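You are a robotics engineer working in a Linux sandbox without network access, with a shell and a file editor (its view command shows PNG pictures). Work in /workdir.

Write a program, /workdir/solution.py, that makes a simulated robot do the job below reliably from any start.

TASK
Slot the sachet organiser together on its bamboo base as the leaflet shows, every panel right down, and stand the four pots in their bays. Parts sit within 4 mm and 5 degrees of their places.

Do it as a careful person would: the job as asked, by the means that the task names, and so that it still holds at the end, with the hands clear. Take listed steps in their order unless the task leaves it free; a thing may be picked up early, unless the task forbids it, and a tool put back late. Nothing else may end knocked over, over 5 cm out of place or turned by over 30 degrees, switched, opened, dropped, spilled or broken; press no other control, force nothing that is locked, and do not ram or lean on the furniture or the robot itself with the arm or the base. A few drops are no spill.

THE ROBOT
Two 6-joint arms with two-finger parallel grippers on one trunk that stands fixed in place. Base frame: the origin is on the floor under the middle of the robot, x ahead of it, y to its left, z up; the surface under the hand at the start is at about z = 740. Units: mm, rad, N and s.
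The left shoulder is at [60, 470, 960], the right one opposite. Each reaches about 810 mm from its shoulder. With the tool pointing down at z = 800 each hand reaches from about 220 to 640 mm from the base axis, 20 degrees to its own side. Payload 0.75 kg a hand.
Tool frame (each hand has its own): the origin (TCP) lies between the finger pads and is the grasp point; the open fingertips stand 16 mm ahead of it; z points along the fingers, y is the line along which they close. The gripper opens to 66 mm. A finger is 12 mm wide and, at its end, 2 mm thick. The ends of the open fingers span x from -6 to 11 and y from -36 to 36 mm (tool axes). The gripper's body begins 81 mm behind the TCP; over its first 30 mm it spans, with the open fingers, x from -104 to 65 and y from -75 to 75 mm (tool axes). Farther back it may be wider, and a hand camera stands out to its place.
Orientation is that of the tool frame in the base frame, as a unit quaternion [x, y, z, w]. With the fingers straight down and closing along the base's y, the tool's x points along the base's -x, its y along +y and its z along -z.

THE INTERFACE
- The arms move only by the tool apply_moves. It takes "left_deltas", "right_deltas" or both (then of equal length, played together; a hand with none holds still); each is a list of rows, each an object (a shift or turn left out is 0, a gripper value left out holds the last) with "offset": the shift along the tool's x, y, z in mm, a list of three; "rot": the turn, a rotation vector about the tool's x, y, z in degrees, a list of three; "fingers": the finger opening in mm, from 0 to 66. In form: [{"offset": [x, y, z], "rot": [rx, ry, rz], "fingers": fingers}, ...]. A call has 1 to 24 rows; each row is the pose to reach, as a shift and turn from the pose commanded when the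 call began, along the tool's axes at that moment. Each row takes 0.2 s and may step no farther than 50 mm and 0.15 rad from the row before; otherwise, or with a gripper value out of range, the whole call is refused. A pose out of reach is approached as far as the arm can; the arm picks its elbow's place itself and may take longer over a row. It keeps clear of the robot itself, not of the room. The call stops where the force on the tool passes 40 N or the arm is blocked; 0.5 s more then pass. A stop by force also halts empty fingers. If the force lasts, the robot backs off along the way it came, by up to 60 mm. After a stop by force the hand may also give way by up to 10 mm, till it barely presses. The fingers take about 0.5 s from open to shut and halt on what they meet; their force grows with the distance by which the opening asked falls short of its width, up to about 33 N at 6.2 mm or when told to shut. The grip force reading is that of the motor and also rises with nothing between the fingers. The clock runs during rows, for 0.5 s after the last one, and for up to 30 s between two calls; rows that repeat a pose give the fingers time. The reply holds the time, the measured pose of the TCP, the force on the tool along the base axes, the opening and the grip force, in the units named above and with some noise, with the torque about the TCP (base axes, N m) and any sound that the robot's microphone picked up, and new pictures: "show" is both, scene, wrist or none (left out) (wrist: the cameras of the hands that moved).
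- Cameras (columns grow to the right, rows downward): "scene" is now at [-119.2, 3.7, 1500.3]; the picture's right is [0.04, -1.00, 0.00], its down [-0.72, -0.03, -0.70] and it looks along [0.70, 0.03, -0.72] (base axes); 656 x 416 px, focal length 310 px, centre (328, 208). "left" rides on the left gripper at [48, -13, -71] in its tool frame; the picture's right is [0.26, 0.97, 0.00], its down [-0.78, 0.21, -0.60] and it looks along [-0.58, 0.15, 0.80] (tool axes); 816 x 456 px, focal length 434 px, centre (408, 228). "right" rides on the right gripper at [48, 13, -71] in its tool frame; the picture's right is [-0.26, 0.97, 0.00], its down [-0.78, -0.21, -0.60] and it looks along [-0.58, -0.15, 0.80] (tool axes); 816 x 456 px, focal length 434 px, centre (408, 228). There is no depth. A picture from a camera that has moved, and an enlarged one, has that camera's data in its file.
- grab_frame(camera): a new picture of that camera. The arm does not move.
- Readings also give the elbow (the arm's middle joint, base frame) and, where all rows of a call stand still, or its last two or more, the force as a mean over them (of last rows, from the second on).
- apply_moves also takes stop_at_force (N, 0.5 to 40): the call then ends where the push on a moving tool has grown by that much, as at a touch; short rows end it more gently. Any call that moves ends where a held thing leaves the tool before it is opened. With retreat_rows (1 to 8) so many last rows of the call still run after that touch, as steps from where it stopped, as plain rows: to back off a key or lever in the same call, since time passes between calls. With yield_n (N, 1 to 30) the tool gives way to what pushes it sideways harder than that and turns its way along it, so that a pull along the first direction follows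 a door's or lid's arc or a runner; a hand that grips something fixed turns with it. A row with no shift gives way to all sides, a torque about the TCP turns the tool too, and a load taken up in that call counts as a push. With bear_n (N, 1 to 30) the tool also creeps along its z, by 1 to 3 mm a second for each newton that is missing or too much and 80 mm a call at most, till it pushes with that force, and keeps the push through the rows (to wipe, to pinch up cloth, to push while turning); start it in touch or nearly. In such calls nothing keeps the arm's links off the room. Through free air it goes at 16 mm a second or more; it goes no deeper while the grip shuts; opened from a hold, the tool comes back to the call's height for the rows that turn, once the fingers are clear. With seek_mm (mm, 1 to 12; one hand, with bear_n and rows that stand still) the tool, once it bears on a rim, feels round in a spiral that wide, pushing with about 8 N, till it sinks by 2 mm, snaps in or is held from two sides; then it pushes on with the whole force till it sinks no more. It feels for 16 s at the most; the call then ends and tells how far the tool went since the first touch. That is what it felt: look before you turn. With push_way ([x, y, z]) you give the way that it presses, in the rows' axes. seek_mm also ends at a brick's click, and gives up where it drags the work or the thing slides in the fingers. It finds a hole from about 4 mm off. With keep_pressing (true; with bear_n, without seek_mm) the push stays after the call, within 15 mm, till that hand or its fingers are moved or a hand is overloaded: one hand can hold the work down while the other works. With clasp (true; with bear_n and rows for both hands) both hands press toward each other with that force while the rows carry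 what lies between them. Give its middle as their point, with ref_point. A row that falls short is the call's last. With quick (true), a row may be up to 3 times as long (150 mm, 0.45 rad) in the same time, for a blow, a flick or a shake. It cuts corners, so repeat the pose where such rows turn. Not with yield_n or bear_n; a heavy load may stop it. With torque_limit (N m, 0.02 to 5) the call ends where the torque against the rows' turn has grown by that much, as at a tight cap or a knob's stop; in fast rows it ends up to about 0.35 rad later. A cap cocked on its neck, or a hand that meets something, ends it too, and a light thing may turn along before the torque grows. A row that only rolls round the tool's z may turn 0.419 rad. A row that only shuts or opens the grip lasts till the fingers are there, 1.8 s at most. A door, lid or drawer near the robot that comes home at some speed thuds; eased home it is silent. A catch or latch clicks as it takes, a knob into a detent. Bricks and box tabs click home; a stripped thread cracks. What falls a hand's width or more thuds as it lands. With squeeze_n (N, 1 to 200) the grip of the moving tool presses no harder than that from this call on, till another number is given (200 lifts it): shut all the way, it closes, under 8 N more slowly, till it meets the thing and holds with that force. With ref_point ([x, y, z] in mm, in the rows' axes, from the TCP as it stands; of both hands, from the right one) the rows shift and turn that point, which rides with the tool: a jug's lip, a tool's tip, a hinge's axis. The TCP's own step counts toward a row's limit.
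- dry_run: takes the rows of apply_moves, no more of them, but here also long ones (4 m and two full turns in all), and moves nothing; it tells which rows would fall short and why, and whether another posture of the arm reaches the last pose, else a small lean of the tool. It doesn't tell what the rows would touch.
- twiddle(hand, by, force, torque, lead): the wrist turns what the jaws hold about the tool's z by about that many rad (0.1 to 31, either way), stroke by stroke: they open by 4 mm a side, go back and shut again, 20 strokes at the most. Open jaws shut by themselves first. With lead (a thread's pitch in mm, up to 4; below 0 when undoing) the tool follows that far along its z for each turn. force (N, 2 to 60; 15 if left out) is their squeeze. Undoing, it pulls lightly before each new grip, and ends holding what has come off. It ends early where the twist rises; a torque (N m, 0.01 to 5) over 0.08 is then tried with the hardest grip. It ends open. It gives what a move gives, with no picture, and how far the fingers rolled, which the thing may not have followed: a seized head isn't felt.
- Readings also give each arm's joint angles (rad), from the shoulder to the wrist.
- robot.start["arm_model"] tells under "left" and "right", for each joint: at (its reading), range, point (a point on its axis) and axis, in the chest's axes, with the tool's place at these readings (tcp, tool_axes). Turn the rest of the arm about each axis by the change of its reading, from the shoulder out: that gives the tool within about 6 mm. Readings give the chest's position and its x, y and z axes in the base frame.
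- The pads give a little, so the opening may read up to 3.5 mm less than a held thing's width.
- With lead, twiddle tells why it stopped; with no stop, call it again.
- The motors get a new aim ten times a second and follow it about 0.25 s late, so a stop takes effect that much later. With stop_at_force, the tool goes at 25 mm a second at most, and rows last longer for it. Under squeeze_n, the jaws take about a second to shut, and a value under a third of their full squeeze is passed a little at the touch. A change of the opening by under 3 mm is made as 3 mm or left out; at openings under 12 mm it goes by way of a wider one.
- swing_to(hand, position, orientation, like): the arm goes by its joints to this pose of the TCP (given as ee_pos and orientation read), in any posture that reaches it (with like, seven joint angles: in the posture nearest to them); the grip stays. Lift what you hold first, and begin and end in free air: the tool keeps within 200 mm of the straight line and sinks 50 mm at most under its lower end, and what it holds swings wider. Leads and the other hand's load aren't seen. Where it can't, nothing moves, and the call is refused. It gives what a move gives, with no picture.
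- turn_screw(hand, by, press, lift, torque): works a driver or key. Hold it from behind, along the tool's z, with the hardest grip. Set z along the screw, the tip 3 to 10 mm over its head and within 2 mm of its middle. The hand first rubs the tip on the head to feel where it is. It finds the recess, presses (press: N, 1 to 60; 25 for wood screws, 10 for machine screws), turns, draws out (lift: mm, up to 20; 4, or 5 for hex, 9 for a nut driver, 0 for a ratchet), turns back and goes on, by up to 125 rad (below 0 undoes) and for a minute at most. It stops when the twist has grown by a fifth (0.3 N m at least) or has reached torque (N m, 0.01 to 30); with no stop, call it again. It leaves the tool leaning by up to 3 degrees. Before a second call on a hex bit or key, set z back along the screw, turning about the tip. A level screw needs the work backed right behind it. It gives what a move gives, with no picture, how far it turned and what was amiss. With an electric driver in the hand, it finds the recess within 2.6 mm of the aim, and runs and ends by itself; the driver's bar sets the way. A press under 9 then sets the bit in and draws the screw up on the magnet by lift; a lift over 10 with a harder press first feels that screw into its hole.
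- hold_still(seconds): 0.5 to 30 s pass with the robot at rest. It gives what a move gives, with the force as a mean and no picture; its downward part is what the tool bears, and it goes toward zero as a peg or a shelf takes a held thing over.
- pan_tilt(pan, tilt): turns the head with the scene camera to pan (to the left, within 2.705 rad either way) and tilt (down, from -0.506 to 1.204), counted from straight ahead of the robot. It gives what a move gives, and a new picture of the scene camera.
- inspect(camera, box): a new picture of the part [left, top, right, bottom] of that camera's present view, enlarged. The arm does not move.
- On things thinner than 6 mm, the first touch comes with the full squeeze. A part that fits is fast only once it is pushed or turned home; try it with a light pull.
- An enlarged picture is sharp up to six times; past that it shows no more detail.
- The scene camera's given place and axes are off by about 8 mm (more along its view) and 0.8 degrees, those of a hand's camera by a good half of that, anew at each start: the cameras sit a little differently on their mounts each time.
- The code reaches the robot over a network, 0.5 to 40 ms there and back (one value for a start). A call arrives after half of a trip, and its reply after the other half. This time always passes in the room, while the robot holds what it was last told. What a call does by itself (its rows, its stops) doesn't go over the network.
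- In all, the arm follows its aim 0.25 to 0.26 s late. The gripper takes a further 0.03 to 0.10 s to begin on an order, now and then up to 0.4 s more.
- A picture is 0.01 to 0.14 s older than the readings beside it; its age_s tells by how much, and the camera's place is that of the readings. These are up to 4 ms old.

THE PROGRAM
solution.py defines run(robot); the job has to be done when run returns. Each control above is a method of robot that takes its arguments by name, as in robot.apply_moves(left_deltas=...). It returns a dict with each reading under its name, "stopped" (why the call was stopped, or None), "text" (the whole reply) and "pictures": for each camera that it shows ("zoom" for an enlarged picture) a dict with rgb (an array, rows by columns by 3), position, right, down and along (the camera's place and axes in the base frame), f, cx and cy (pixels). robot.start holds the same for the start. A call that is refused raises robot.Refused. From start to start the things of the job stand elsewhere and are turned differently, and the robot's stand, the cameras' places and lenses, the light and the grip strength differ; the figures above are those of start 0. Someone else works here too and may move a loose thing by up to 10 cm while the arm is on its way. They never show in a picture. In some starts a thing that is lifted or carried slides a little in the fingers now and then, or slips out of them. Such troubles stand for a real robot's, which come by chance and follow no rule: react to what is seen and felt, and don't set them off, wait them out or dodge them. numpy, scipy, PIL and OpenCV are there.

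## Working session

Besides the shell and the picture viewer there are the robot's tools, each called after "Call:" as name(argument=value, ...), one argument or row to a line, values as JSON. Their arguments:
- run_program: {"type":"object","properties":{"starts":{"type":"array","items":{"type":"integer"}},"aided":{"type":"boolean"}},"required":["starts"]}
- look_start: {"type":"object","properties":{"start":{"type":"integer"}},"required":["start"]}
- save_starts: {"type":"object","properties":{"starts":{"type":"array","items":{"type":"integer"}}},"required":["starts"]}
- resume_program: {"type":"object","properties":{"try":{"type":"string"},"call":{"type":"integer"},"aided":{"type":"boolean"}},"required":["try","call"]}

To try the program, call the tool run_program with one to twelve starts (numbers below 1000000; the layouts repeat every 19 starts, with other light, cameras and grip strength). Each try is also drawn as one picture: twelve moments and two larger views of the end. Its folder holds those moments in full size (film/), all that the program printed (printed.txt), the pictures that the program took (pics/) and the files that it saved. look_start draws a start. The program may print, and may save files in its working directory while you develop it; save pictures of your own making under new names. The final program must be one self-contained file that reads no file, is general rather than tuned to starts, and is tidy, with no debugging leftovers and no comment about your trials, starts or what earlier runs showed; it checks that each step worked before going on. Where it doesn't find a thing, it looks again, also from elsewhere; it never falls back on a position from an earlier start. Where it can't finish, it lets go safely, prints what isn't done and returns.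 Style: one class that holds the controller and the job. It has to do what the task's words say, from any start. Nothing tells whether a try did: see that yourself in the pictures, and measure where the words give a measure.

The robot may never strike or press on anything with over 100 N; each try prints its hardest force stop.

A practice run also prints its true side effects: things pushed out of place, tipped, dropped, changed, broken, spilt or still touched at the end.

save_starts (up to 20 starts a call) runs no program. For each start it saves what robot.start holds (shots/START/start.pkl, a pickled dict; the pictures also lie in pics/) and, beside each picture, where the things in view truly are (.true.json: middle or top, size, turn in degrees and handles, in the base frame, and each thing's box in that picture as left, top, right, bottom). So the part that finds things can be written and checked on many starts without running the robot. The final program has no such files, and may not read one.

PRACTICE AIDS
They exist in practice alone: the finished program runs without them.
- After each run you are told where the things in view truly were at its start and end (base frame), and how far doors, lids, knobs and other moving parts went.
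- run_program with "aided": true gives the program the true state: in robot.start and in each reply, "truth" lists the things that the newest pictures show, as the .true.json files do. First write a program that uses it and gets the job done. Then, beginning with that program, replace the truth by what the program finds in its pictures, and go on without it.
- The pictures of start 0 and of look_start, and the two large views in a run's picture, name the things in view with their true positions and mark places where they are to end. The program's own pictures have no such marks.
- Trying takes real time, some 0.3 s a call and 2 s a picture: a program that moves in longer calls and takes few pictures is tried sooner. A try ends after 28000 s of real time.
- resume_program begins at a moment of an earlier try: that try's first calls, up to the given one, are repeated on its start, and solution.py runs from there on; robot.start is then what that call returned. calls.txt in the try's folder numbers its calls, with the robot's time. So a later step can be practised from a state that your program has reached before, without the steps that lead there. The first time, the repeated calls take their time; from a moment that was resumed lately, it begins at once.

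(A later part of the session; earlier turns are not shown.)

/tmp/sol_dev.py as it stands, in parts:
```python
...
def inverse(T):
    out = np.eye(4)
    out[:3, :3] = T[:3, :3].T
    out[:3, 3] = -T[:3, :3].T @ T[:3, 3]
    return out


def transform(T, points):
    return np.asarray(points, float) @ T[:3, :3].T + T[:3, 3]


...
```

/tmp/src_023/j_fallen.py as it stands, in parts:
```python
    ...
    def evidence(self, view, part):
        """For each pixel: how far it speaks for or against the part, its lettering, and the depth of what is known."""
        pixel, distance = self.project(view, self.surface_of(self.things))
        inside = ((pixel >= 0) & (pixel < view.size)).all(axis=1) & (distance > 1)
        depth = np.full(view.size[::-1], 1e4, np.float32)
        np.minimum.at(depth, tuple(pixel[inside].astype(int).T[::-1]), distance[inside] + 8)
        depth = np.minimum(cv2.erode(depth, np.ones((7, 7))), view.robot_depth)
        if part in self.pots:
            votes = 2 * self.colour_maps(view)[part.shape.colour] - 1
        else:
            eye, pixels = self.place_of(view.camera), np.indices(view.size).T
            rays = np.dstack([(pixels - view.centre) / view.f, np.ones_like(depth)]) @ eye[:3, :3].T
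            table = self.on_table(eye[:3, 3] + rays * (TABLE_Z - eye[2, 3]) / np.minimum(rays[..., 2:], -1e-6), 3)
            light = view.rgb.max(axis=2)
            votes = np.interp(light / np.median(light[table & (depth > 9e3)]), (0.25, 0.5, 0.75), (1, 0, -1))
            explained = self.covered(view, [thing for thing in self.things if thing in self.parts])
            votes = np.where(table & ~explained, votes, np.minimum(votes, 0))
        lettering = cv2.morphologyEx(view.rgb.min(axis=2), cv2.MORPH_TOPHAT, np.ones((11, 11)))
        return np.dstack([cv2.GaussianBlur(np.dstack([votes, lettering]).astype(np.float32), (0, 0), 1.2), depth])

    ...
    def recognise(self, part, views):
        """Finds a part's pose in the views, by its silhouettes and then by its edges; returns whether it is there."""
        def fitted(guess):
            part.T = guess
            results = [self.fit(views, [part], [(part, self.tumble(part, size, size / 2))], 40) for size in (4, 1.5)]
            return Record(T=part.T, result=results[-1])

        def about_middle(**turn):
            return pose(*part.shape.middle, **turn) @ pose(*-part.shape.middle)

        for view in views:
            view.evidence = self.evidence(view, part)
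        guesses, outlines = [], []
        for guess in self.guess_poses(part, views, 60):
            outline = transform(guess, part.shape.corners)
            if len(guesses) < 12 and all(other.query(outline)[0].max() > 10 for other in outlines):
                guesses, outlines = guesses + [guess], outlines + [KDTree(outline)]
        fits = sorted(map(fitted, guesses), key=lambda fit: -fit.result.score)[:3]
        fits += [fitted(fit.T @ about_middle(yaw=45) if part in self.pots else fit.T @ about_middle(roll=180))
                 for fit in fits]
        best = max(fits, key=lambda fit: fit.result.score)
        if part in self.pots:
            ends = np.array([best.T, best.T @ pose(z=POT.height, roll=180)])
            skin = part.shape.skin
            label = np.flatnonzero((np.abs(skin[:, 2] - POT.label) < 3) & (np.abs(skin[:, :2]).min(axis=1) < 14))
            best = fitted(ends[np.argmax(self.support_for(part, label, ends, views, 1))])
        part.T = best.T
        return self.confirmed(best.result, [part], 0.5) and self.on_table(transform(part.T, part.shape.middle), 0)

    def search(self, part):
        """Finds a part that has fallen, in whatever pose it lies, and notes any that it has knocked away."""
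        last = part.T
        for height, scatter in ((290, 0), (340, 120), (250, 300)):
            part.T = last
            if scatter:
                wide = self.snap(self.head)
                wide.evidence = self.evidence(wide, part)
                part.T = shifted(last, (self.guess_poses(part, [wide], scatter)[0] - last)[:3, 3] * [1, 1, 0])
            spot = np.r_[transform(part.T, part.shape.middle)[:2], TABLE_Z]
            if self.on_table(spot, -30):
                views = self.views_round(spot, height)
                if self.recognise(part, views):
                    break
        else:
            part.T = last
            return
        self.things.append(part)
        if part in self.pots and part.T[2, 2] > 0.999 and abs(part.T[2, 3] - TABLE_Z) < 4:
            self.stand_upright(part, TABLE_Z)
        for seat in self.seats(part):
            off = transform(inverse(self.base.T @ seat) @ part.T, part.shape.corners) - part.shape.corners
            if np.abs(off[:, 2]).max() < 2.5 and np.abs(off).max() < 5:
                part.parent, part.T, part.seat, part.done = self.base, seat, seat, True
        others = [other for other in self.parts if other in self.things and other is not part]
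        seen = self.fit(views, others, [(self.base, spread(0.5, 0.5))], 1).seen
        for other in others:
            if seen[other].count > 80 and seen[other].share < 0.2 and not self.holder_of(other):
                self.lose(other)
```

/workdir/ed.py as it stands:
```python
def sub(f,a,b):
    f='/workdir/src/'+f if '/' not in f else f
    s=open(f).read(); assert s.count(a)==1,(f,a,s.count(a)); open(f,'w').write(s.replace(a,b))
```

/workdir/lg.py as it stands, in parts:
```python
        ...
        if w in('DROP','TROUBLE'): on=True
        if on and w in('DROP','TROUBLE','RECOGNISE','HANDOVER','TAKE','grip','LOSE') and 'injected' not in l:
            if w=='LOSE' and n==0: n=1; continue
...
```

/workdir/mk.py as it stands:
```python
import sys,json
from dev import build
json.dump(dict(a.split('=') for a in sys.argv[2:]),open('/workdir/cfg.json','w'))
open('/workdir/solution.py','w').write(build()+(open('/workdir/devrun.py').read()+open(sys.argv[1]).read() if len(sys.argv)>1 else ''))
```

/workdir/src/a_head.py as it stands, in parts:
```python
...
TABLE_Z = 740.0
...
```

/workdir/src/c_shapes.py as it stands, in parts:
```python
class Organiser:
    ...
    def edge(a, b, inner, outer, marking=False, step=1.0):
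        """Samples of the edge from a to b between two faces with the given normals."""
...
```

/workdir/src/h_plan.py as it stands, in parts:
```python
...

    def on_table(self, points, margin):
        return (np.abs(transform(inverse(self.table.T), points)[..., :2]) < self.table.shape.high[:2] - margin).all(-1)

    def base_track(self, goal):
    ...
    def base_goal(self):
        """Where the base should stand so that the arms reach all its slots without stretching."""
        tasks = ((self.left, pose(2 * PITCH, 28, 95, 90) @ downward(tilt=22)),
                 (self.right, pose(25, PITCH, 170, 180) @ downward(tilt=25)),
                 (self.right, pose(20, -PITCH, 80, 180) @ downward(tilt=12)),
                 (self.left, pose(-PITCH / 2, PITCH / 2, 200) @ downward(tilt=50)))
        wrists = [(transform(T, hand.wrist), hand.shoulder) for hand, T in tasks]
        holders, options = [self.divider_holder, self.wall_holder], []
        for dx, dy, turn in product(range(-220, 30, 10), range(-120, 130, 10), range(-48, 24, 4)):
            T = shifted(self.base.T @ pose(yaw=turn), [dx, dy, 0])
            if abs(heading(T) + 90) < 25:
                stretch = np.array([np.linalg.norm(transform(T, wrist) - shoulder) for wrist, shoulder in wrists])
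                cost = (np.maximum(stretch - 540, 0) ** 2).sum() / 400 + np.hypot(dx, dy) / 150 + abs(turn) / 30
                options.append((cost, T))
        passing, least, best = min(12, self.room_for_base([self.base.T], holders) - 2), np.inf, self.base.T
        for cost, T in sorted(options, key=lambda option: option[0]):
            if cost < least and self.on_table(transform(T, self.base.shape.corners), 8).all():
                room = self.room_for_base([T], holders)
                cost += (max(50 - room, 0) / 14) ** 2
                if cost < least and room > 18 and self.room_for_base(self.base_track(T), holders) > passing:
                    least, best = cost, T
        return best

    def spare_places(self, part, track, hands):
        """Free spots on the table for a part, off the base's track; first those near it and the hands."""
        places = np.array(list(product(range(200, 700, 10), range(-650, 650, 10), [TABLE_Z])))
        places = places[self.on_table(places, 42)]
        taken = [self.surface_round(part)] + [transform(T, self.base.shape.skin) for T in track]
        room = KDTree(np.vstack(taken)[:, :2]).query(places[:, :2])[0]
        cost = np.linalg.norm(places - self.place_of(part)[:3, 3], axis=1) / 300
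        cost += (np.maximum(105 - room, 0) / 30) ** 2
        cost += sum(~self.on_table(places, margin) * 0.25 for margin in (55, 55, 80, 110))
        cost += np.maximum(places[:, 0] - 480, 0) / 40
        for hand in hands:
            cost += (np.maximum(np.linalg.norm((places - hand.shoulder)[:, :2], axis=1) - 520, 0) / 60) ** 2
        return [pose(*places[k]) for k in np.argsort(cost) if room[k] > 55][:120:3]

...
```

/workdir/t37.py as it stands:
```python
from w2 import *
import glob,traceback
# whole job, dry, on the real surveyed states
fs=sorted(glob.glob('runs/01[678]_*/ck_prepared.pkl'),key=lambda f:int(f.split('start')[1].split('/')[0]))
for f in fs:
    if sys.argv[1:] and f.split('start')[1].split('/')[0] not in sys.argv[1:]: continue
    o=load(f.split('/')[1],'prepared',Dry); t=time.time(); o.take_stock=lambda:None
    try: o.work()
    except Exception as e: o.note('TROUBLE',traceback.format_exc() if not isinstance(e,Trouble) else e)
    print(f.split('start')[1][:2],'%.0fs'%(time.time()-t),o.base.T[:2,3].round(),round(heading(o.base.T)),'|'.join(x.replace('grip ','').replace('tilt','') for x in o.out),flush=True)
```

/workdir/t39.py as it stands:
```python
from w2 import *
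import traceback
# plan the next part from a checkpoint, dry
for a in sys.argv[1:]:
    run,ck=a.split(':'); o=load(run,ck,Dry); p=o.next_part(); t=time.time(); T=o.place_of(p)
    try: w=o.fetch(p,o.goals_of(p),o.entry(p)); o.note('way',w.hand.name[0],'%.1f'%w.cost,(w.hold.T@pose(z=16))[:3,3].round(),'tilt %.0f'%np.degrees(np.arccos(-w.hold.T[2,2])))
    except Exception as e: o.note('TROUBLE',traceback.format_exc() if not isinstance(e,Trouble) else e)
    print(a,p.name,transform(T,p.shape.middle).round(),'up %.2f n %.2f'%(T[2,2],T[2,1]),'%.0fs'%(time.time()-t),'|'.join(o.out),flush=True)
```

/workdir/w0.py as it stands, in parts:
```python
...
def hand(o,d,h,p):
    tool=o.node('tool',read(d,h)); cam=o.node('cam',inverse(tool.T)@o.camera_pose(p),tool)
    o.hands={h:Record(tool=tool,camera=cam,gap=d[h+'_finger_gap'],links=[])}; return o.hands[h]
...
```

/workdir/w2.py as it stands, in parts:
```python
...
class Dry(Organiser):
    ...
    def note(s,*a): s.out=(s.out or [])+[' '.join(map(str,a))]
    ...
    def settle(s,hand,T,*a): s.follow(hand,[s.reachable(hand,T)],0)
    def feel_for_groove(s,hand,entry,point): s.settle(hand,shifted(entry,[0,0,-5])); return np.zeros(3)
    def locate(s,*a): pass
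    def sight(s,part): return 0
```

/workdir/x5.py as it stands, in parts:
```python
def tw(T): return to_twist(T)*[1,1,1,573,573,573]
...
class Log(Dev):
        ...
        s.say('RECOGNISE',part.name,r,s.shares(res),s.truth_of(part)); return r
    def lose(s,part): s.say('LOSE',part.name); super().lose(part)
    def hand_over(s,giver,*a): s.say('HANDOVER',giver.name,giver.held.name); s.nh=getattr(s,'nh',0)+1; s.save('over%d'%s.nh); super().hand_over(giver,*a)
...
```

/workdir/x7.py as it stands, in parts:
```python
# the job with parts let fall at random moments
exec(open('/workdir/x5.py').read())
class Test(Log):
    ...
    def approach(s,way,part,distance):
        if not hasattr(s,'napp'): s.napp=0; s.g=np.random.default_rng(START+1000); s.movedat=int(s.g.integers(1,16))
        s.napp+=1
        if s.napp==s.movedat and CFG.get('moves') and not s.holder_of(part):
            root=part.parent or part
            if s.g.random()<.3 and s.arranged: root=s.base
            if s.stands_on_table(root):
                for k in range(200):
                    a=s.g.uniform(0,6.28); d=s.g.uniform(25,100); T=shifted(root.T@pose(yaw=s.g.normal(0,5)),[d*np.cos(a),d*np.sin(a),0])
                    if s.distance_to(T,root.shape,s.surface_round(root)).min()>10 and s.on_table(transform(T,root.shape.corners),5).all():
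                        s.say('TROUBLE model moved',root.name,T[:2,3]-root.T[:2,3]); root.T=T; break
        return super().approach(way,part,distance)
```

```bash
cd /workdir && grep -n "on_table(" src/*.py | grep -v stands_on && cat > /tmp/e2.py <<'E'
from ed import sub
sub('h_plan.py','''    def on_table(self, points, margin):
        return (np.abs(transform(inverse(self.table.T), points)[..., :2]) < self.table.shape.high[:2] - margin).all(-1)
''','''    def inset(self, points):
        """How far points lie, seen from above, inside the table's edge."""
        return (self.table.shape.high - np.abs(transform(inverse(self.table.T), points)))[..., :2].min(axis=-1)
''')
sub('h_plan.py','self.on_table(transform(T, self.base.shape.corners), 8).all()','self.inset(transform(T, self.base.shape.corners)).min() > 8')
sub('h_plan.py','places[self.on_table(places, 42)]','places[self.inset(places) > 42]')
sub('h_plan.py','''        cost += sum(~self.on_table(places, margin) * 0.25 for margin in (55, 55, 80, 110))
        cost += np.maximum(places[:, 0] - 480, 0) / 40
''','''        cost += (np.maximum(120 - self.inset(places), 0) / 80) ** 2 + np.maximum(places[:, 0] - 480, 0) / 40
''')
sub('j_fallen.py','self.on_table(eye[:3, 3] + rays * (TABLE_Z - eye[2, 3]) / np.minimum(rays[..., 2:], -1e-6), 3)','self.inset(eye[:3, 3] + rays * (TABLE_Z - eye[2, 3]) / np.minimum(rays[..., 2:], -1e-6)) > 3')
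sub('j_fallen.py','self.on_table(transform(part.T, part.shape.middle), 0)','self.inset(transform(part.T, part.shape.middle)) > 0')
sub('j_fallen.py','self.on_table(spot, -30)','self.inset(spot) > -30')
sub('/workdir/x7.py','s.on_table(transform(T,root.shape.corners),5).all()','s.inset(transform(T,root.shape.corners)).min()>5')
sub('/workdir/w2.py','''    def locate(s,*a): pass''','''    def locate(s,*a): pass
    def swing_in_grip(s,*a): return 0
    def let_go(s,hand,parent):
        p=hand.held; super().let_go(hand,parent)
        if p in s.pots and parent is None: s.note('%s@%.0f,%.0f in%.0f'%(p.name[0].upper(),*p.T[:2,3],s.inset(p.T[:3,3])))''')
sub('/workdir/x5.py','''    def lose(s,part)''','''    def swing_in_grip(s,hand):
        s.tag='swing'; b=hand.held.T; r=super().swing_in_grip(hand); s.tag=''; s.say('SWING %.1f'%r,tw(hand.held.T@inverse(b))); return r
    def lose(s,part)''')
sub('/workdir/lg.py',"'HANDOVER','TAKE'","'HANDOVER','SWING','TAKE'")
E
python3 /tmp/e2.py && time python3 t37.py 2>&1 | cut -c1-420
```

```text
src/h_plan.py:122:    def on_table(self, points, margin):
src/h_plan.py:149:            if cost < least and self.on_table(transform(T, self.base.shape.corners), 8).all():
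src/h_plan.py:159:        places = places[self.on_table(places, 42)]
src/h_plan.py:164:        cost += sum(~self.on_table(places, margin) * 0.25 for margin in (55, 55, 80, 110))
src/j_fallen.py:47:            table = self.on_table(eye[:3, 3] + rays * (TABLE_Z - eye[2, 3]) / np.minimum(rays[..., 2:], -1e-6), 3)
src/j_fallen.py:124:        return self.confirmed(best.result, [part], 0.5) and self.on_table(transform(part.T, part.shape.middle), 0)
src/j_fallen.py:136:            if self.on_table(spot, -30):
0/ 5s [458. 147.] -83 l w55 0 c1.0|G@320,380 in88|r w55 0 c1.0|R@340,-400 in102|r w55 10 c1.6|Y@300,10 in65|l w55 0 c1.1|Y@340,580 in109|l w57 0 c1.8|TROUBLE Traceback (most recent call last):
  File "/workdir/t37.py", line 8, in <module>
    try: o.work()
         ~~~~~~^^
  File "/tmp/sol_dev.py", line 1822, in work
    self.arrange()
    ~~~~~~~~~~~~^^
  File "/tmp/sol_dev.py", line 1746, in arrange
    self.draw_base(goal)
    ~~~~~~~~~~~~~~^^^^^^
  File "/tmp/sol_dev.py", line 1385, in draw_base
    self.grip(way, self.base)
    ~~~~~~~~~^^^^^^^^^^^^^^^^
  File "/workdir/w2.py", line 31, in grip
    def grip(s,way,part): s.want=way.hold.grip.width-1; s.note('grip',way.hand.name[0],'w%d'%way.hold.grip.width,'%.0f'%np.degrees(np.arccos(np.clip(-(s.place_of(part)@way.hold.T)[2,2],-1,1))),'c%.1f'%way.cost); super().grip(way,part)
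                                                                                                                                                                                                                        ~~~~~~~~~~~~^^^^^^^^^^
  File "/tmp/sol_dev.py", line 1304, in grip
    self.feel_for_groove(hand, shifted(T, -5 * out), (0, 0, FINGERTIP), out)
    ~~~~~~~~~~~~~~~~~~~~^^^^^^^^^^^^^^^^^^^^^^^^^^^^^^^^^^^^^^^^^^^^^^^^^^^^
TypeError: Dry.feel_for_groove() takes 4 positional arguments but 5 were given

1/ 4s [481.  30.] -90 l w55 0 c1.0|G@390,470 in102|r w55 10 c1.5|R@380,-380 in102|r w55 10 c1.5|Y@330,-10 in48|l w55 10 c1.3|Y@330,270 in44|l w57 0 c2.6|TROUBLE Traceback (most recent call last):
  File "/workdir/t37.py", line 8, in <module>
    try: o.work()
         ~~~~~~^^
  File "/tmp/sol_dev.py", line 1822, in work
    self.arrange()
    ~~~~~~~~~~~~^^
  File "/tmp/sol_dev.py", line 1746, in arrange
    self.draw_base(goal)
    ~~~~~~~~~~~~~~^^^^^^
  File "/tmp/sol_dev.py", line 1385, in draw_base
    self.grip(way, self.base)
    ~~~~~~~~~^^^^^^^^^^^^^^^^
  File "/workdir/w2.py", line 31, in grip
    def grip(s,way,part): s.want=way.hold.grip.width-1; s.note('grip',way.hand.name[0],'w%d'%way.hold.grip.width,'%.0f'%np.degrees(np.arccos(np.clip(-(s.place_of(part)@way.hold.T)[2,2],-1,1))),'c%.1f'%way.cost); super().grip(way,part)
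                                                                                                                                                                                                                        ~~~~~~~~~~~~^^^^^^^^^^
  File "/tmp/sol_dev.py", line 1304, in grip
    self.feel_for_groove(hand, shifted(T, -5 * out), (0, 0, FINGERTIP), out)
    ~~~~~~~~~~~~~~~~~~~~^^^^^^^^^^^^^^^^^^^^^^^^^^^^^^^^^^^^^^^^^^^^^^^^^^^^
TypeError: Dry.feel_for_groove() takes 4 positional arguments but 5 were given

4/ 3s [502.  15.] -59 l w55 0 c1.1|G@330,500 in88|r w55 0 c1.0|R@340,-430 in104|l w57 0 c2.9|TROUBLE Traceback (most recent call last):
  File "/workdir/t37.py", line 8, in <module>
    try: o.work()
         ~~~~~~^^
  File "/tmp/sol_dev.py", line 1822, in work
    self.arrange()
    ~~~~~~~~~~~~^^
  File "/tmp/sol_dev.py", line 1746, in arrange
    self.draw_base(goal)
    ~~~~~~~~~~~~~~^^^^^^
  File "/tmp/sol_dev.py", line 1385, in draw_base
    self.grip(way, self.base)
    ~~~~~~~~~^^^^^^^^^^^^^^^^
  File "/workdir/w2.py", line 31, in grip
    def grip(s,way,part): s.want=way.hold.grip.width-1; s.note('grip',way.hand.name[0],'w%d'%way.hold.grip.width,'%.0f'%np.degrees(np.arccos(np.clip(-(s.place_of(part)@way.hold.T)[2,2],-1,1))),'c%.1f'%way.cost); super().grip(way,part)
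                                                                                                                                                                                                                        ~~~~~~~~~~~~^^^^^^^^^^
  File "/tmp/sol_dev.py", line 1304, in grip
    self.feel_for_groove(hand, shifted(T, -5 * out), (0, 0, FINGERTIP), out)
    ~~~~~~~~~~~~~~~~~~~~^^^^^^^^^^^^^^^^^^^^^^^^^^^^^^^^^^^^^^^^^^^^^^^^^^^^
TypeError: Dry.feel_for_groove() takes 4 positional arguments but 5 were given

5/ 5s [437.  84.] -86 l w55 0 c1.0|R@330,410 in106|l w55 0 c1.0|G@390,530 in167|r w55 10 c1.9|Y@270,0 in43|l w55 0 c1.0|Y@290,630 in66|l w57 0 c1.8|TROUBLE Traceback (most recent call last):
  File "/workdir/t37.py", line 8, in <module>
    try: o.work()
         ~~~~~~^^
  File "/tmp/sol_dev.py", line 1822, in work
    self.arrange()
    ~~~~~~~~~~~~^^
  File "/tmp/sol_dev.py", line 1746, in arrange
    self.draw_base(goal)
    ~~~~~~~~~~~~~~^^^^^^
  File "/tmp/sol_dev.py", line 1385, in draw_base
    self.grip(way, self.base)
    ~~~~~~~~~^^^^^^^^^^^^^^^^
  File "/workdir/w2.py", line 31, in grip
    def grip(s,way,part): s.want=way.hold.grip.width-1; s.note('grip',way.hand.name[0],'w%d'%way.hold.grip.width,'%.0f'%np.degrees(np.arccos(np.clip(-(s.place_of(part)@way.hold.T)[2,2],-1,1))),'c%.1f'%way.cost); super().grip(way,part)
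                                                                                                                                                                                                                        ~~~~~~~~~~~~^^^^^^^^^^
  File "/tmp/sol_dev.py", line 1304, in grip
    self.feel_for_groove(hand, shifted(T, -5 * out), (0, 0, FINGERTIP), out)
    ~~~~~~~~~~~~~~~~~~~~^^^^^^^^^^^^^^^^^^^^^^^^^^^^^^^^^^^^^^^^^^^^^^^^^^^^
TypeError: Dry.feel_for_groove() takes 4 positional arguments but 5 were given

6/ 4s [546. 122.] -77 l w55 0 c1.0|G@380,610 in92|r w55 10 c1.6|R@480,-300 in197|r w55 30 c2.7|Y@350,10 in66|l w55 10 c1.3|Y@330,330 in44|l w57 0 c2.5|TROUBLE Traceback (most recent call last):
  File "/workdir/t37.py", line 8, in <module>
    try: o.work()
         ~~~~~~^^
  File "/tmp/sol_dev.py", line 1822, in work
    self.arrange()
    ~~~~~~~~~~~~^^
  File "/tmp/sol_dev.py", line 1746, in arrange
    self.draw_base(goal)
    ~~~~~~~~~~~~~~^^^^^^
  File "/tmp/sol_dev.py", line 1385, in draw_base
    self.grip(way, self.base)
    ~~~~~~~~~^^^^^^^^^^^^^^^^
  File "/workdir/w2.py", line 31, in grip
    def grip(s,way,part): s.want=way.hold.grip.width-1; s.note('grip',way.hand.name[0],'w%d'%way.hold.grip.width,'%.0f'%np.degrees(np.arccos(np.clip(-(s.place_of(part)@way.hold.T)[2,2],-1,1))),'c%.1f'%way.cost); super().grip(way,part)
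                                                                                                                                                                                                                        ~~~~~~~~~~~~^^^^^^^^^^
  File "/tmp/sol_dev.py", line 1304, in grip
    self.feel_for_groove(hand, shifted(T, -5 * out), (0, 0, FINGERTIP), out)
    ~~~~~~~~~~~~~~~~~~~~^^^^^^^^^^^^^^^^^^^^^^^^^^^^^^^^^^^^^^^^^^^^^^^^^^^^
TypeError: Dry.feel_for_groove() takes 4 positional arguments but 5 were given

7/ 4s [534. 182.] -84 l w55 0 c1.0|G@330,420 in53|l w55 0 c1.0|R@380,640 in105|r w55 30 c2.4|Y@330,20 in50|l w55 10 c1.3|Y@340,530 in64|l w57 0 c1.9|TROUBLE Traceback (most recent call last):
  File "/workdir/t37.py", line 8, in <module>
    try: o.work()
         ~~~~~~^^
  File "/tmp/sol_dev.py", line 1822, in work
    self.arrange()
    ~~~~~~~~~~~~^^
  File "/tmp/sol_dev.py", line 1746, in arrange
    self.draw_base(goal)
    ~~~~~~~~~~~~~~^^^^^^
  File "/tmp/sol_dev.py", line 1385, in draw_base
    self.grip(way, self.base)
    ~~~~~~~~~^^^^^^^^^^^^^^^^
  File "/workdir/w2.py", line 31, in grip
    def grip(s,way,part): s.want=way.hold.grip.width-1; s.note('grip',way.hand.name[0],'w%d'%way.hold.grip.width,'%.0f'%np.degrees(np.arccos(np.clip(-(s.place_of(part)@way.hold.T)[2,2],-1,1))),'c%.1f'%way.cost); super().grip(way,part)
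                                                                                                                                                                                                                        ~~~~~~~~~~~~^^^^^^^^^^
  File "/tmp/sol_dev.py", line 1304, in grip
    self.feel_for_groove(hand, shifted(T, -5 * out), (0, 0, FINGERTIP), out)
    ~~~~~~~~~~~~~~~~~~~~^^^^^^^^^^^^^^^^^^^^^^^^^^^^^^^^^^^^^^^^^^^^^^^^^^^^
TypeError: Dry.feel_for_groove() takes 4 positional arguments but 5 were given

8/ 4s [538. 118.] -85 l w55 0 c1.0|G@430,360 in100|r w55 10 c1.5|R@480,-430 in72|r w55 30 c2.7|Y@380,-10 in46|l w55 20 c1.7|Y@420,510 in92|l w57 0 c2.3|TROUBLE Traceback (most recent call last):
  File "/workdir/t37.py", line 8, in <module>
    try: o.work()
         ~~~~~~^^
  File "/tmp/sol_dev.py", line 1822, in work
    self.arrange()
    ~~~~~~~~~~~~^^
  File "/tmp/sol_dev.py", line 1746, in arrange
    self.draw_base(goal)
    ~~~~~~~~~~~~~~^^^^^^
  File "/tmp/sol_dev.py", line 1385, in draw_base
    self.grip(way, self.base)
    ~~~~~~~~~^^^^^^^^^^^^^^^^
  File "/workdir/w2.py", line 31, in grip
    def grip(s,way,part): s.want=way.hold.grip.width-1; s.note('grip',way.hand.name[0],'w%d'%way.hold.grip.width,'%.0f'%np.degrees(np.arccos(np.clip(-(s.place_of(part)@way.hold.T)[2,2],-1,1))),'c%.1f'%way.cost); super().grip(way,part)
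                                                                                                                                                                                                                        ~~~~~~~~~~~~^^^^^^^^^^
  File "/tmp/sol_dev.py", line 1304, in grip
    self.feel_for_groove(hand, shifted(T, -5 * out), (0, 0, FINGERTIP), out)
    ~~~~~~~~~~~~~~~~~~~~^^^^^^^^^^^^^^^^^^^^^^^^^^^^^^^^^^^^^^^^^^^^^^^^^^^^
TypeError: Dry.feel_for_groove() takes 4 positional arguments but 5 were given

9/ 4s [551. 113.] -85 l w55 0 c1.0|G@390,350 in114|r w55 10 c1.7|R@360,-420 in75|r w55 10 c1.6|Y@350,10 in70|l w55 10 c1.3|Y@420,480 in145|l w57 0 c2.9|TROUBLE Traceback (most recent call last):
  File "/workdir/t37.py", line 8, in <module>
    try: o.work()
         ~~~~~~^^
  File "/tmp/sol_dev.py", line 1822, in work
    self.arrange()
    ~~~~~~~~~~~~^^
  File "/tmp/sol_dev.py", line 1746, in arrange
    self.draw_base(goal)
    ~~~~~~~~~~~~~~^^^^^^
  File "/tmp/sol_dev.py", line 1385, in draw_base
    self.grip(way, self.base)
    ~~~~~~~~~^^^^^^^^^^^^^^^^
  File "/workdir/w2.py", line 31, in grip
    def grip(s,way,part): s.want=way.hold.grip.width-1; s.note('grip',way.hand.name[0],'w%d'%way.hold.grip.width,'%.0f'%np.degrees(np.arccos(np.clip(-(s.place_of(part)@way.hold.T)[2,2],-1,1))),'c%.1f'%way.cost); super().grip(way,part)
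                                                                                                                                                                                                                        ~~~~~~~~~~~~^^^^^^^^^^
  File "/tmp/sol_dev.py", line 1304, in grip
    self.feel_for_groove(hand, shifted(T, -5 * out), (0, 0, FINGERTIP), out)
    ~~~~~~~~~~~~~~~~~~~~^^^^^^^^^^^^^^^^^^^^^^^^^^^^^^^^^^^^^^^^^^^^^^^^^^^^
TypeError: Dry.feel_for_groove() takes 4 positional arguments but 5 were given

10 3s [479.  36.] -91 l w55 0 c1.0|G@350,320 in118|r w55 0 c1.0|R@280,-510 in49|l w57 0 c2.4|TROUBLE Traceback (most recent call last):
  File "/workdir/t37.py", line 8, in <module>
    try: o.work()
         ~~~~~~^^
  File "/tmp/sol_dev.py", line 1822, in work
    self.arrange()
    ~~~~~~~~~~~~^^
  File "/tmp/sol_dev.py", line 1746, in arrange
    self.draw_base(goal)
    ~~~~~~~~~~~~~~^^^^^^
  File "/tmp/sol_dev.py", line 1385, in draw_base
    self.grip(way, self.base)
    ~~~~~~~~~^^^^^^^^^^^^^^^^
  File "/workdir/w2.py", line 31, in grip
    def grip(s,way,part): s.want=way.hold.grip.width-1; s.note('grip',way.hand.name[0],'w%d'%way.hold.grip.width,'%.0f'%np.degrees(np.arccos(np.clip(-(s.place_of(part)@way.hold.T)[2,2],-1,1))),'c%.1f'%way.cost); super().grip(way,part)
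                                                                                                                                                                                                                        ~~~~~~~~~~~~^^^^^^^^^^
  File "/tmp/sol_dev.py", line 1304, in grip
    self.feel_for_groove(hand, shifted(T, -5 * out), (0, 0, FINGERTIP), out)
    ~~~~~~~~~~~~~~~~~~~~^^^^^^^^^^^^^^^^^^^^^^^^^^^^^^^^^^^^^^^^^^^^^^^^^^^^
TypeError: Dry.feel_for_groove() takes 4 positional arguments but 5 were given

11 3s [487.   2.] -83 l w55 0 c1.0|G@340,480 in114|r w55 0 c1.0|R@350,-410 in121|l w57 0 c3.0|TROUBLE Traceback (most recent call last):
  File "/workdir/t37.py", line 8, in <module>
    try: o.work()
         ~~~~~~^^
  File "/tmp/sol_dev.py", line 1822, in work
    self.arrange()
    ~~~~~~~~~~~~^^
  File "/tmp/sol_dev.py", line 1746, in arrange
    self.draw_base(goal)
    ~~~~~~~~~~~~~~^^^^^^
  File "/tmp/sol_dev.py", line 1385, in draw_base
    self.grip(way, self.base)
    ~~~~~~~~~^^^^^^^^^^^^^^^^
  File "/workdir/w2.py", line 31, in grip
    def grip(s,way,part): s.want=way.hold.grip.width-1; s.note('grip',way.hand.name[0],'w%d'%way.hold.grip.width,'%.0f'%np.degrees(np.arccos(np.clip(-(s.place_of(part)@way.hold.T)[2,2],-1,1))),'c%.1f'%way.cost); super().grip(way,part)
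                                                                                                                                                                                                                        ~~~~~~~~~~~~^^^^^^^^^^
  File "/tmp/sol_dev.py", line 1304, in grip
    self.feel_for_groove(hand, shifted(T, -5 * out), (0, 0, FINGERTIP), out)
    ~~~~~~~~~~~~~~~~~~~~^^^^^^^^^^^^^^^^^^^^^^^^^^^^^^^^^^^^^^^^^^^^^^^^^^^^
TypeError: Dry.feel_for_groove() takes 4 positional arguments but 5 were given

12 4s [530.  56.] -77 l w55 0 c1.0|G@370,460 in94|r w55 10 c1.4|R@440,-430 in113|r w55 10 c1.5|Y@340,10 in59|l w55 10 c1.4|Y@340,340 in62|l w57 0 c3.1|TROUBLE Traceback (most recent call last):
  File "/workdir/t37.py", line 8, in <module>
    try: o.work()
         ~~~~~~^^
  File "/tmp/sol_dev.py", line 1822, in work
    self.arrange()
    ~~~~~~~~~~~~^^
  File "/tmp/sol_dev.py", line 1746, in arrange
    self.draw_base(goal)
    ~~~~~~~~~~~~~~^^^^^^
  File "/tmp/sol_dev.py", line 1385, in draw_base
    self.grip(way, self.base)
    ~~~~~~~~~^^^^^^^^^^^^^^^^
  File "/workdir/w2.py", line 31, in grip
    def grip(s,way,part): s.want=way.hold.grip.width-1; s.note('grip',way.hand.name[0],'w%d'%way.hold.grip.width,'%.0f'%np.degrees(np.arccos(np.clip(-(s.place_of(part)@way.hold.T)[2,2],-1,1))),'c%.1f'%way.cost); super().grip(way,part)
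                                                                                                                                                                                                                        ~~~~~~~~~~~~^^^^^^^^^^
  File "/tmp/sol_dev.py", line 1304, in grip
    self.feel_for_groove(hand, shifted(T, -5 * out), (0, 0, FINGERTIP), out)
    ~~~~~~~~~~~~~~~~~~~~^^^^^^^^^^^^^^^^^^^^^^^^^^^^^^^^^^^^^^^^^^^^^^^^^^^^
TypeError: Dry.feel_for_groove() takes 4 positional arguments but 5 were given

13 4s [547. 169.] -84 l w55 0 c1.0|G@380,400 in103|l w55 0 c1.0|R@370,540 in93|r w55 20 c2.4|Y@320,40 in43|l w55 0 c1.0|Y@470,640 in108|l w57 0 c2.0|TROUBLE Traceback (most recent call last):
  File "/workdir/t37.py", line 8, in <module>
    try: o.work()
         ~~~~~~^^
  File "/tmp/sol_dev.py", line 1822, in work
    self.arrange()
    ~~~~~~~~~~~~^^
  File "/tmp/sol_dev.py", line 1746, in arrange
    self.draw_base(goal)
    ~~~~~~~~~~~~~~^^^^^^
  File "/tmp/sol_dev.py", line 1385, in draw_base
    self.grip(way, self.base)
    ~~~~~~~~~^^^^^^^^^^^^^^^^
  File "/workdir/w2.py", line 31, in grip
    def grip(s,way,part): s.want=way.hold.grip.width-1; s.note('grip',way.hand.name[0],'w%d'%way.hold.grip.width,'%.0f'%np.degrees(np.arccos(np.clip(-(s.place_of(part)@way.hold.T)[2,2],-1,1))),'c%.1f'%way.cost); super().grip(way,part)
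                                                                                                                                                                                                                        ~~~~~~~~~~~~^^^^^^^^^^
  File "/tmp/sol_dev.py", line 1304, in grip
    self.feel_for_groove(hand, shifted(T, -5 * out), (0, 0, FINGERTIP), out)
    ~~~~~~~~~~~~~~~~~~~~^^^^^^^^^^^^^^^^^^^^^^^^^^^^^^^^^^^^^^^^^^^^^^^^^^^^
TypeError: Dry.feel_for_groove() takes 4 positional arguments but 5 were given

14 4s [451. 154.] -90 l w55 0 c1.0|G@300,640 in78|l w55 0 c1.0|R@480,640 in113|r w55 20 c2.0|Y@270,40 in44|l w55 0 c1.0|Y@270,350 in46|l w57 0 c1.8|TROUBLE Traceback (most recent call last):
  File "/workdir/t37.py", line 8, in <module>
    try: o.work()
         ~~~~~~^^
  File "/tmp/sol_dev.py", line 1822, in work
    self.arrange()
    ~~~~~~~~~~~~^^
  File "/tmp/sol_dev.py", line 1746, in arrange
    self.draw_base(goal)
    ~~~~~~~~~~~~~~^^^^^^
  File "/tmp/sol_dev.py", line 1385, in draw_base
    self.grip(way, self.base)
    ~~~~~~~~~^^^^^^^^^^^^^^^^
  File "/workdir/w2.py", line 31, in grip
    def grip(s,way,part): s.want=way.hold.grip.width-1; s.note('grip',way.hand.name[0],'w%d'%way.hold.grip.width,'%.0f'%np.degrees(np.arccos(np.clip(-(s.place_of(part)@way.hold.T)[2,2],-1,1))),'c%.1f'%way.cost); super().grip(way,part)
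                                                                                                                                                                                                                        ~~~~~~~~~~~~^^^^^^^^^^
  File "/tmp/sol_dev.py", line 1304, in grip
    self.feel_for_groove(hand, shifted(T, -5 * out), (0, 0, FINGERTIP), out)
    ~~~~~~~~~~~~~~~~~~~~^^^^^^^^^^^^^^^^^^^^^^^^^^^^^^^^^^^^^^^^^^^^^^^^^^^^
TypeError: Dry.feel_for_groove() takes 4 positional arguments but 5 were given

15 4s [555.  48.] -90 l w55 0 c1.0|G@420,360 in88|r w55 20 c3.1|R@380,-370 in54|r w55 20 c1.8|Y@380,-0 in51|l w55 20 c1.6|Y@450,490 in117|l w57 0 c3.9|TROUBLE Traceback (most recent call last):
  File "/workdir/t37.py", line 8, in <module>
    try: o.work()
         ~~~~~~^^
  File "/tmp/sol_dev.py", line 1822, in work
    self.arrange()
    ~~~~~~~~~~~~^^
  File "/tmp/sol_dev.py", line 1746, in arrange
    self.draw_base(goal)
    ~~~~~~~~~~~~~~^^^^^^
  File "/tmp/sol_dev.py", line 1385, in draw_base
    self.grip(way, self.base)
    ~~~~~~~~~^^^^^^^^^^^^^^^^
  File "/workdir/w2.py", line 31, in grip
    def grip(s,way,part): s.want=way.hold.grip.width-1; s.note('grip',way.hand.name[0],'w%d'%way.hold.grip.width,'%.0f'%np.degrees(np.arccos(np.clip(-(s.place_of(part)@way.hold.T)[2,2],-1,1))),'c%.1f'%way.cost); super().grip(way,part)
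                                                                                                                                                                                                                        ~~~~~~~~~~~~^^^^^^^^^^
  File "/tmp/sol_dev.py", line 1304, in grip
    self.feel_for_groove(hand, shifted(T, -5 * out), (0, 0, FINGERTIP), out)
    ~~~~~~~~~~~~~~~~~~~~^^^^^^^^^^^^^^^^^^^^^^^^^^^^^^^^^^^^^^^^^^^^^^^^^^^^
TypeError: Dry.feel_for_groove() takes 4 positional arguments but 5 were given

16 4s [485. 121.] -99 l w55 0 c1.0|G@290,360 in62|l w55 0 c1.0|R@320,600 in92|r w55 10 c1.4|Y@290,0 in62|l w55 0 c1.1|Y@300,480 in72|l w57 0 c1.8|TROUBLE Traceback (most recent call last):
  File "/workdir/t37.py", line 8, in <module>
    try: o.work()
         ~~~~~~^^
  File "/tmp/sol_dev.py", line 1822, in work
    self.arrange()
    ~~~~~~~~~~~~^^
  File "/tmp/sol_dev.py", line 1746, in arrange
    self.draw_base(goal)
    ~~~~~~~~~~~~~~^^^^^^
  File "/tmp/sol_dev.py", line 1385, in draw_base
    self.grip(way, self.base)
    ~~~~~~~~~^^^^^^^^^^^^^^^^
  File "/workdir/w2.py", line 31, in grip
    def grip(s,way,part): s.want=way.hold.grip.width-1; s.note('grip',way.hand.name[0],'w%d'%way.hold.grip.width,'%.0f'%np.degrees(np.arccos(np.clip(-(s.place_of(part)@way.hold.T)[2,2],-1,1))),'c%.1f'%way.cost); super().grip(way,part)
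                                                                                                                                                                                                                        ~~~~~~~~~~~~^^^^^^^^^^
  File "/tmp/sol_dev.py", line 1304, in grip
    self.feel_for_groove(hand, shifted(T, -5 * out), (0, 0, FINGERTIP), out)
    ~~~~~~~~~~~~~~~~~~~~^^^^^^^^^^^^^^^^^^^^^^^^^^^^^^^^^^^^^^^^^^^^^^^^^^^^
TypeError: Dry.feel_for_groove() takes 4 positional arguments but 5 were given

17 4s [535.  97.] -85 l w55 0 c1.0|G@380,590 in97|r w55 10 c1.7|R@480,-290 in194|r w55 20 c2.0|Y@360,10 in75|l w55 10 c1.4|Y@330,470 in46|l w57 0 c2.4|TROUBLE Traceback (most recent call last):
  File "/workdir/t37.py", line 8, in <module>
    try: o.work()
         ~~~~~~^^
  File "/tmp/sol_dev.py", line 1822, in work
    self.arrange()
    ~~~~~~~~~~~~^^
  File "/tmp/sol_dev.py", line 1746, in arrange
    self.draw_base(goal)
    ~~~~~~~~~~~~~~^^^^^^
  File "/tmp/sol_dev.py", line 1385, in draw_base
    self.grip(way, self.base)
    ~~~~~~~~~^^^^^^^^^^^^^^^^
  File "/workdir/w2.py", line 31, in grip
    def grip(s,way,part): s.want=way.hold.grip.width-1; s.note('grip',way.hand.name[0],'w%d'%way.hold.grip.width,'%.0f'%np.degrees(np.arccos(np.clip(-(s.place_of(part)@way.hold.T)[2,2],-1,1))),'c%.1f'%way.cost); super().grip(way,part)
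                                                                                                                                                                                                                        ~~~~~~~~~~~~^^^^^^^^^^
  File "/tmp/sol_dev.py", line 1304, in grip
    self.feel_for_groove(hand, shifted(T, -5 * out), (0, 0, FINGERTIP), out)
    ~~~~~~~~~~~~~~~~~~~~^^^^^^^^^^^^^^^^^^^^^^^^^^^^^^^^^^^^^^^^^^^^^^^^^^^^
TypeError: Dry.feel_for_groove() takes 4 positional arguments but 5 were given

real	1m4.814s
user	1m4.737s
sys	0m0.184s
```

```bash
cd /workdir && sed -i 's/def feel_for_groove(s,hand,entry,point): s.settle(hand,shifted(entry,\[0,0,-5\]))/def feel_for_groove(s,hand,entry,point,out=UP): s.settle(hand,shifted(entry,-5*out))/' w2.py && sed -i 's/traceback.format_exc() if not/traceback.format_exc()[-200:] if not/' t37.py t39.py && python3 t37.py 2>&1 | awk '{n=split($0,a,"|"); s=$1" "$2; mx=0; for(i=1;i<=n;i++){ if(match(a[i],/c[0-9.]+$/)){c=substr(a[i],RSTART+1)+0; if(c>mx)mx=c} if(a[i]~/TROUBLE/) s=s" "a[i]} print s, "steps",n,"maxcost",mx}' ; python3 t39.py 022_start64:put4 022_start56:put11 022_start61:put3 2>&1 | cut -c1-300; grep -n "checkpoint put" runs/022_start56/log.txt | sed -n 9,12p
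```

```text
0/ 20s steps 21 maxcost 6.6
1/ 15s steps 21 maxcost 6.5
4/ 16s steps 17 maxcost 9.9
5/ 21s steps 21 maxcost 6.8
6/ 18s steps 21 maxcost 7.4
7/ 19s steps 21 maxcost 10.1
8/ 16s steps 21 maxcost 8.7
9/ 18s steps 21 maxcost 7.2
10 17s steps 17 maxcost 11.3
11 16s steps 17 maxcost 9.6
12 14s steps 21 maxcost 6.8
13 18s steps 21 maxcost 8.2
14 20s steps 21 maxcost 7.1
15 15s steps 21 maxcost 7.5
16 18s steps 21 maxcost 6.8
17 16s steps 21 maxcost 7.3
022_start64:put4 divider [518. 491. 797.] up 0.91 n -0.41 6s grip l w57 tilt66 c22.6|grip r w4 tilt48 c8.4|grip l w4 tilt70 c8.4|way l 1.0 [36.  0. 57.] tilt 30
022_start56:put11 notched wall [ 275. -112.  752.] up 0.48 n 0.88 8s grip r w57 tilt5 c14.8|grip l w4 tilt51 c6.4|way l 0.6 [-76.   0.  21.] tilt 20
022_start61:put3 divider [421. 329. 788.] up 1.00 n 0.00 0s way l 0.2 [32.  0. 56.] tilt 15
155:[394 627s] checkpoint put9
172:[431 675s] checkpoint put10
191:[462 732s] checkpoint put11
206:[479 768s] checkpoint put12
```

```bash
cd /workdir && python3 mk.py x7.py moves=1 last=24 && cat cfg.json && grep -n "DROP" runs/022_start64/log.txt | head -3
```

```text
{"moves": "1", "last": "24"}55:[194 311s] DROP divider row 6 of 26 at [537.  442.2 981. ]
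```

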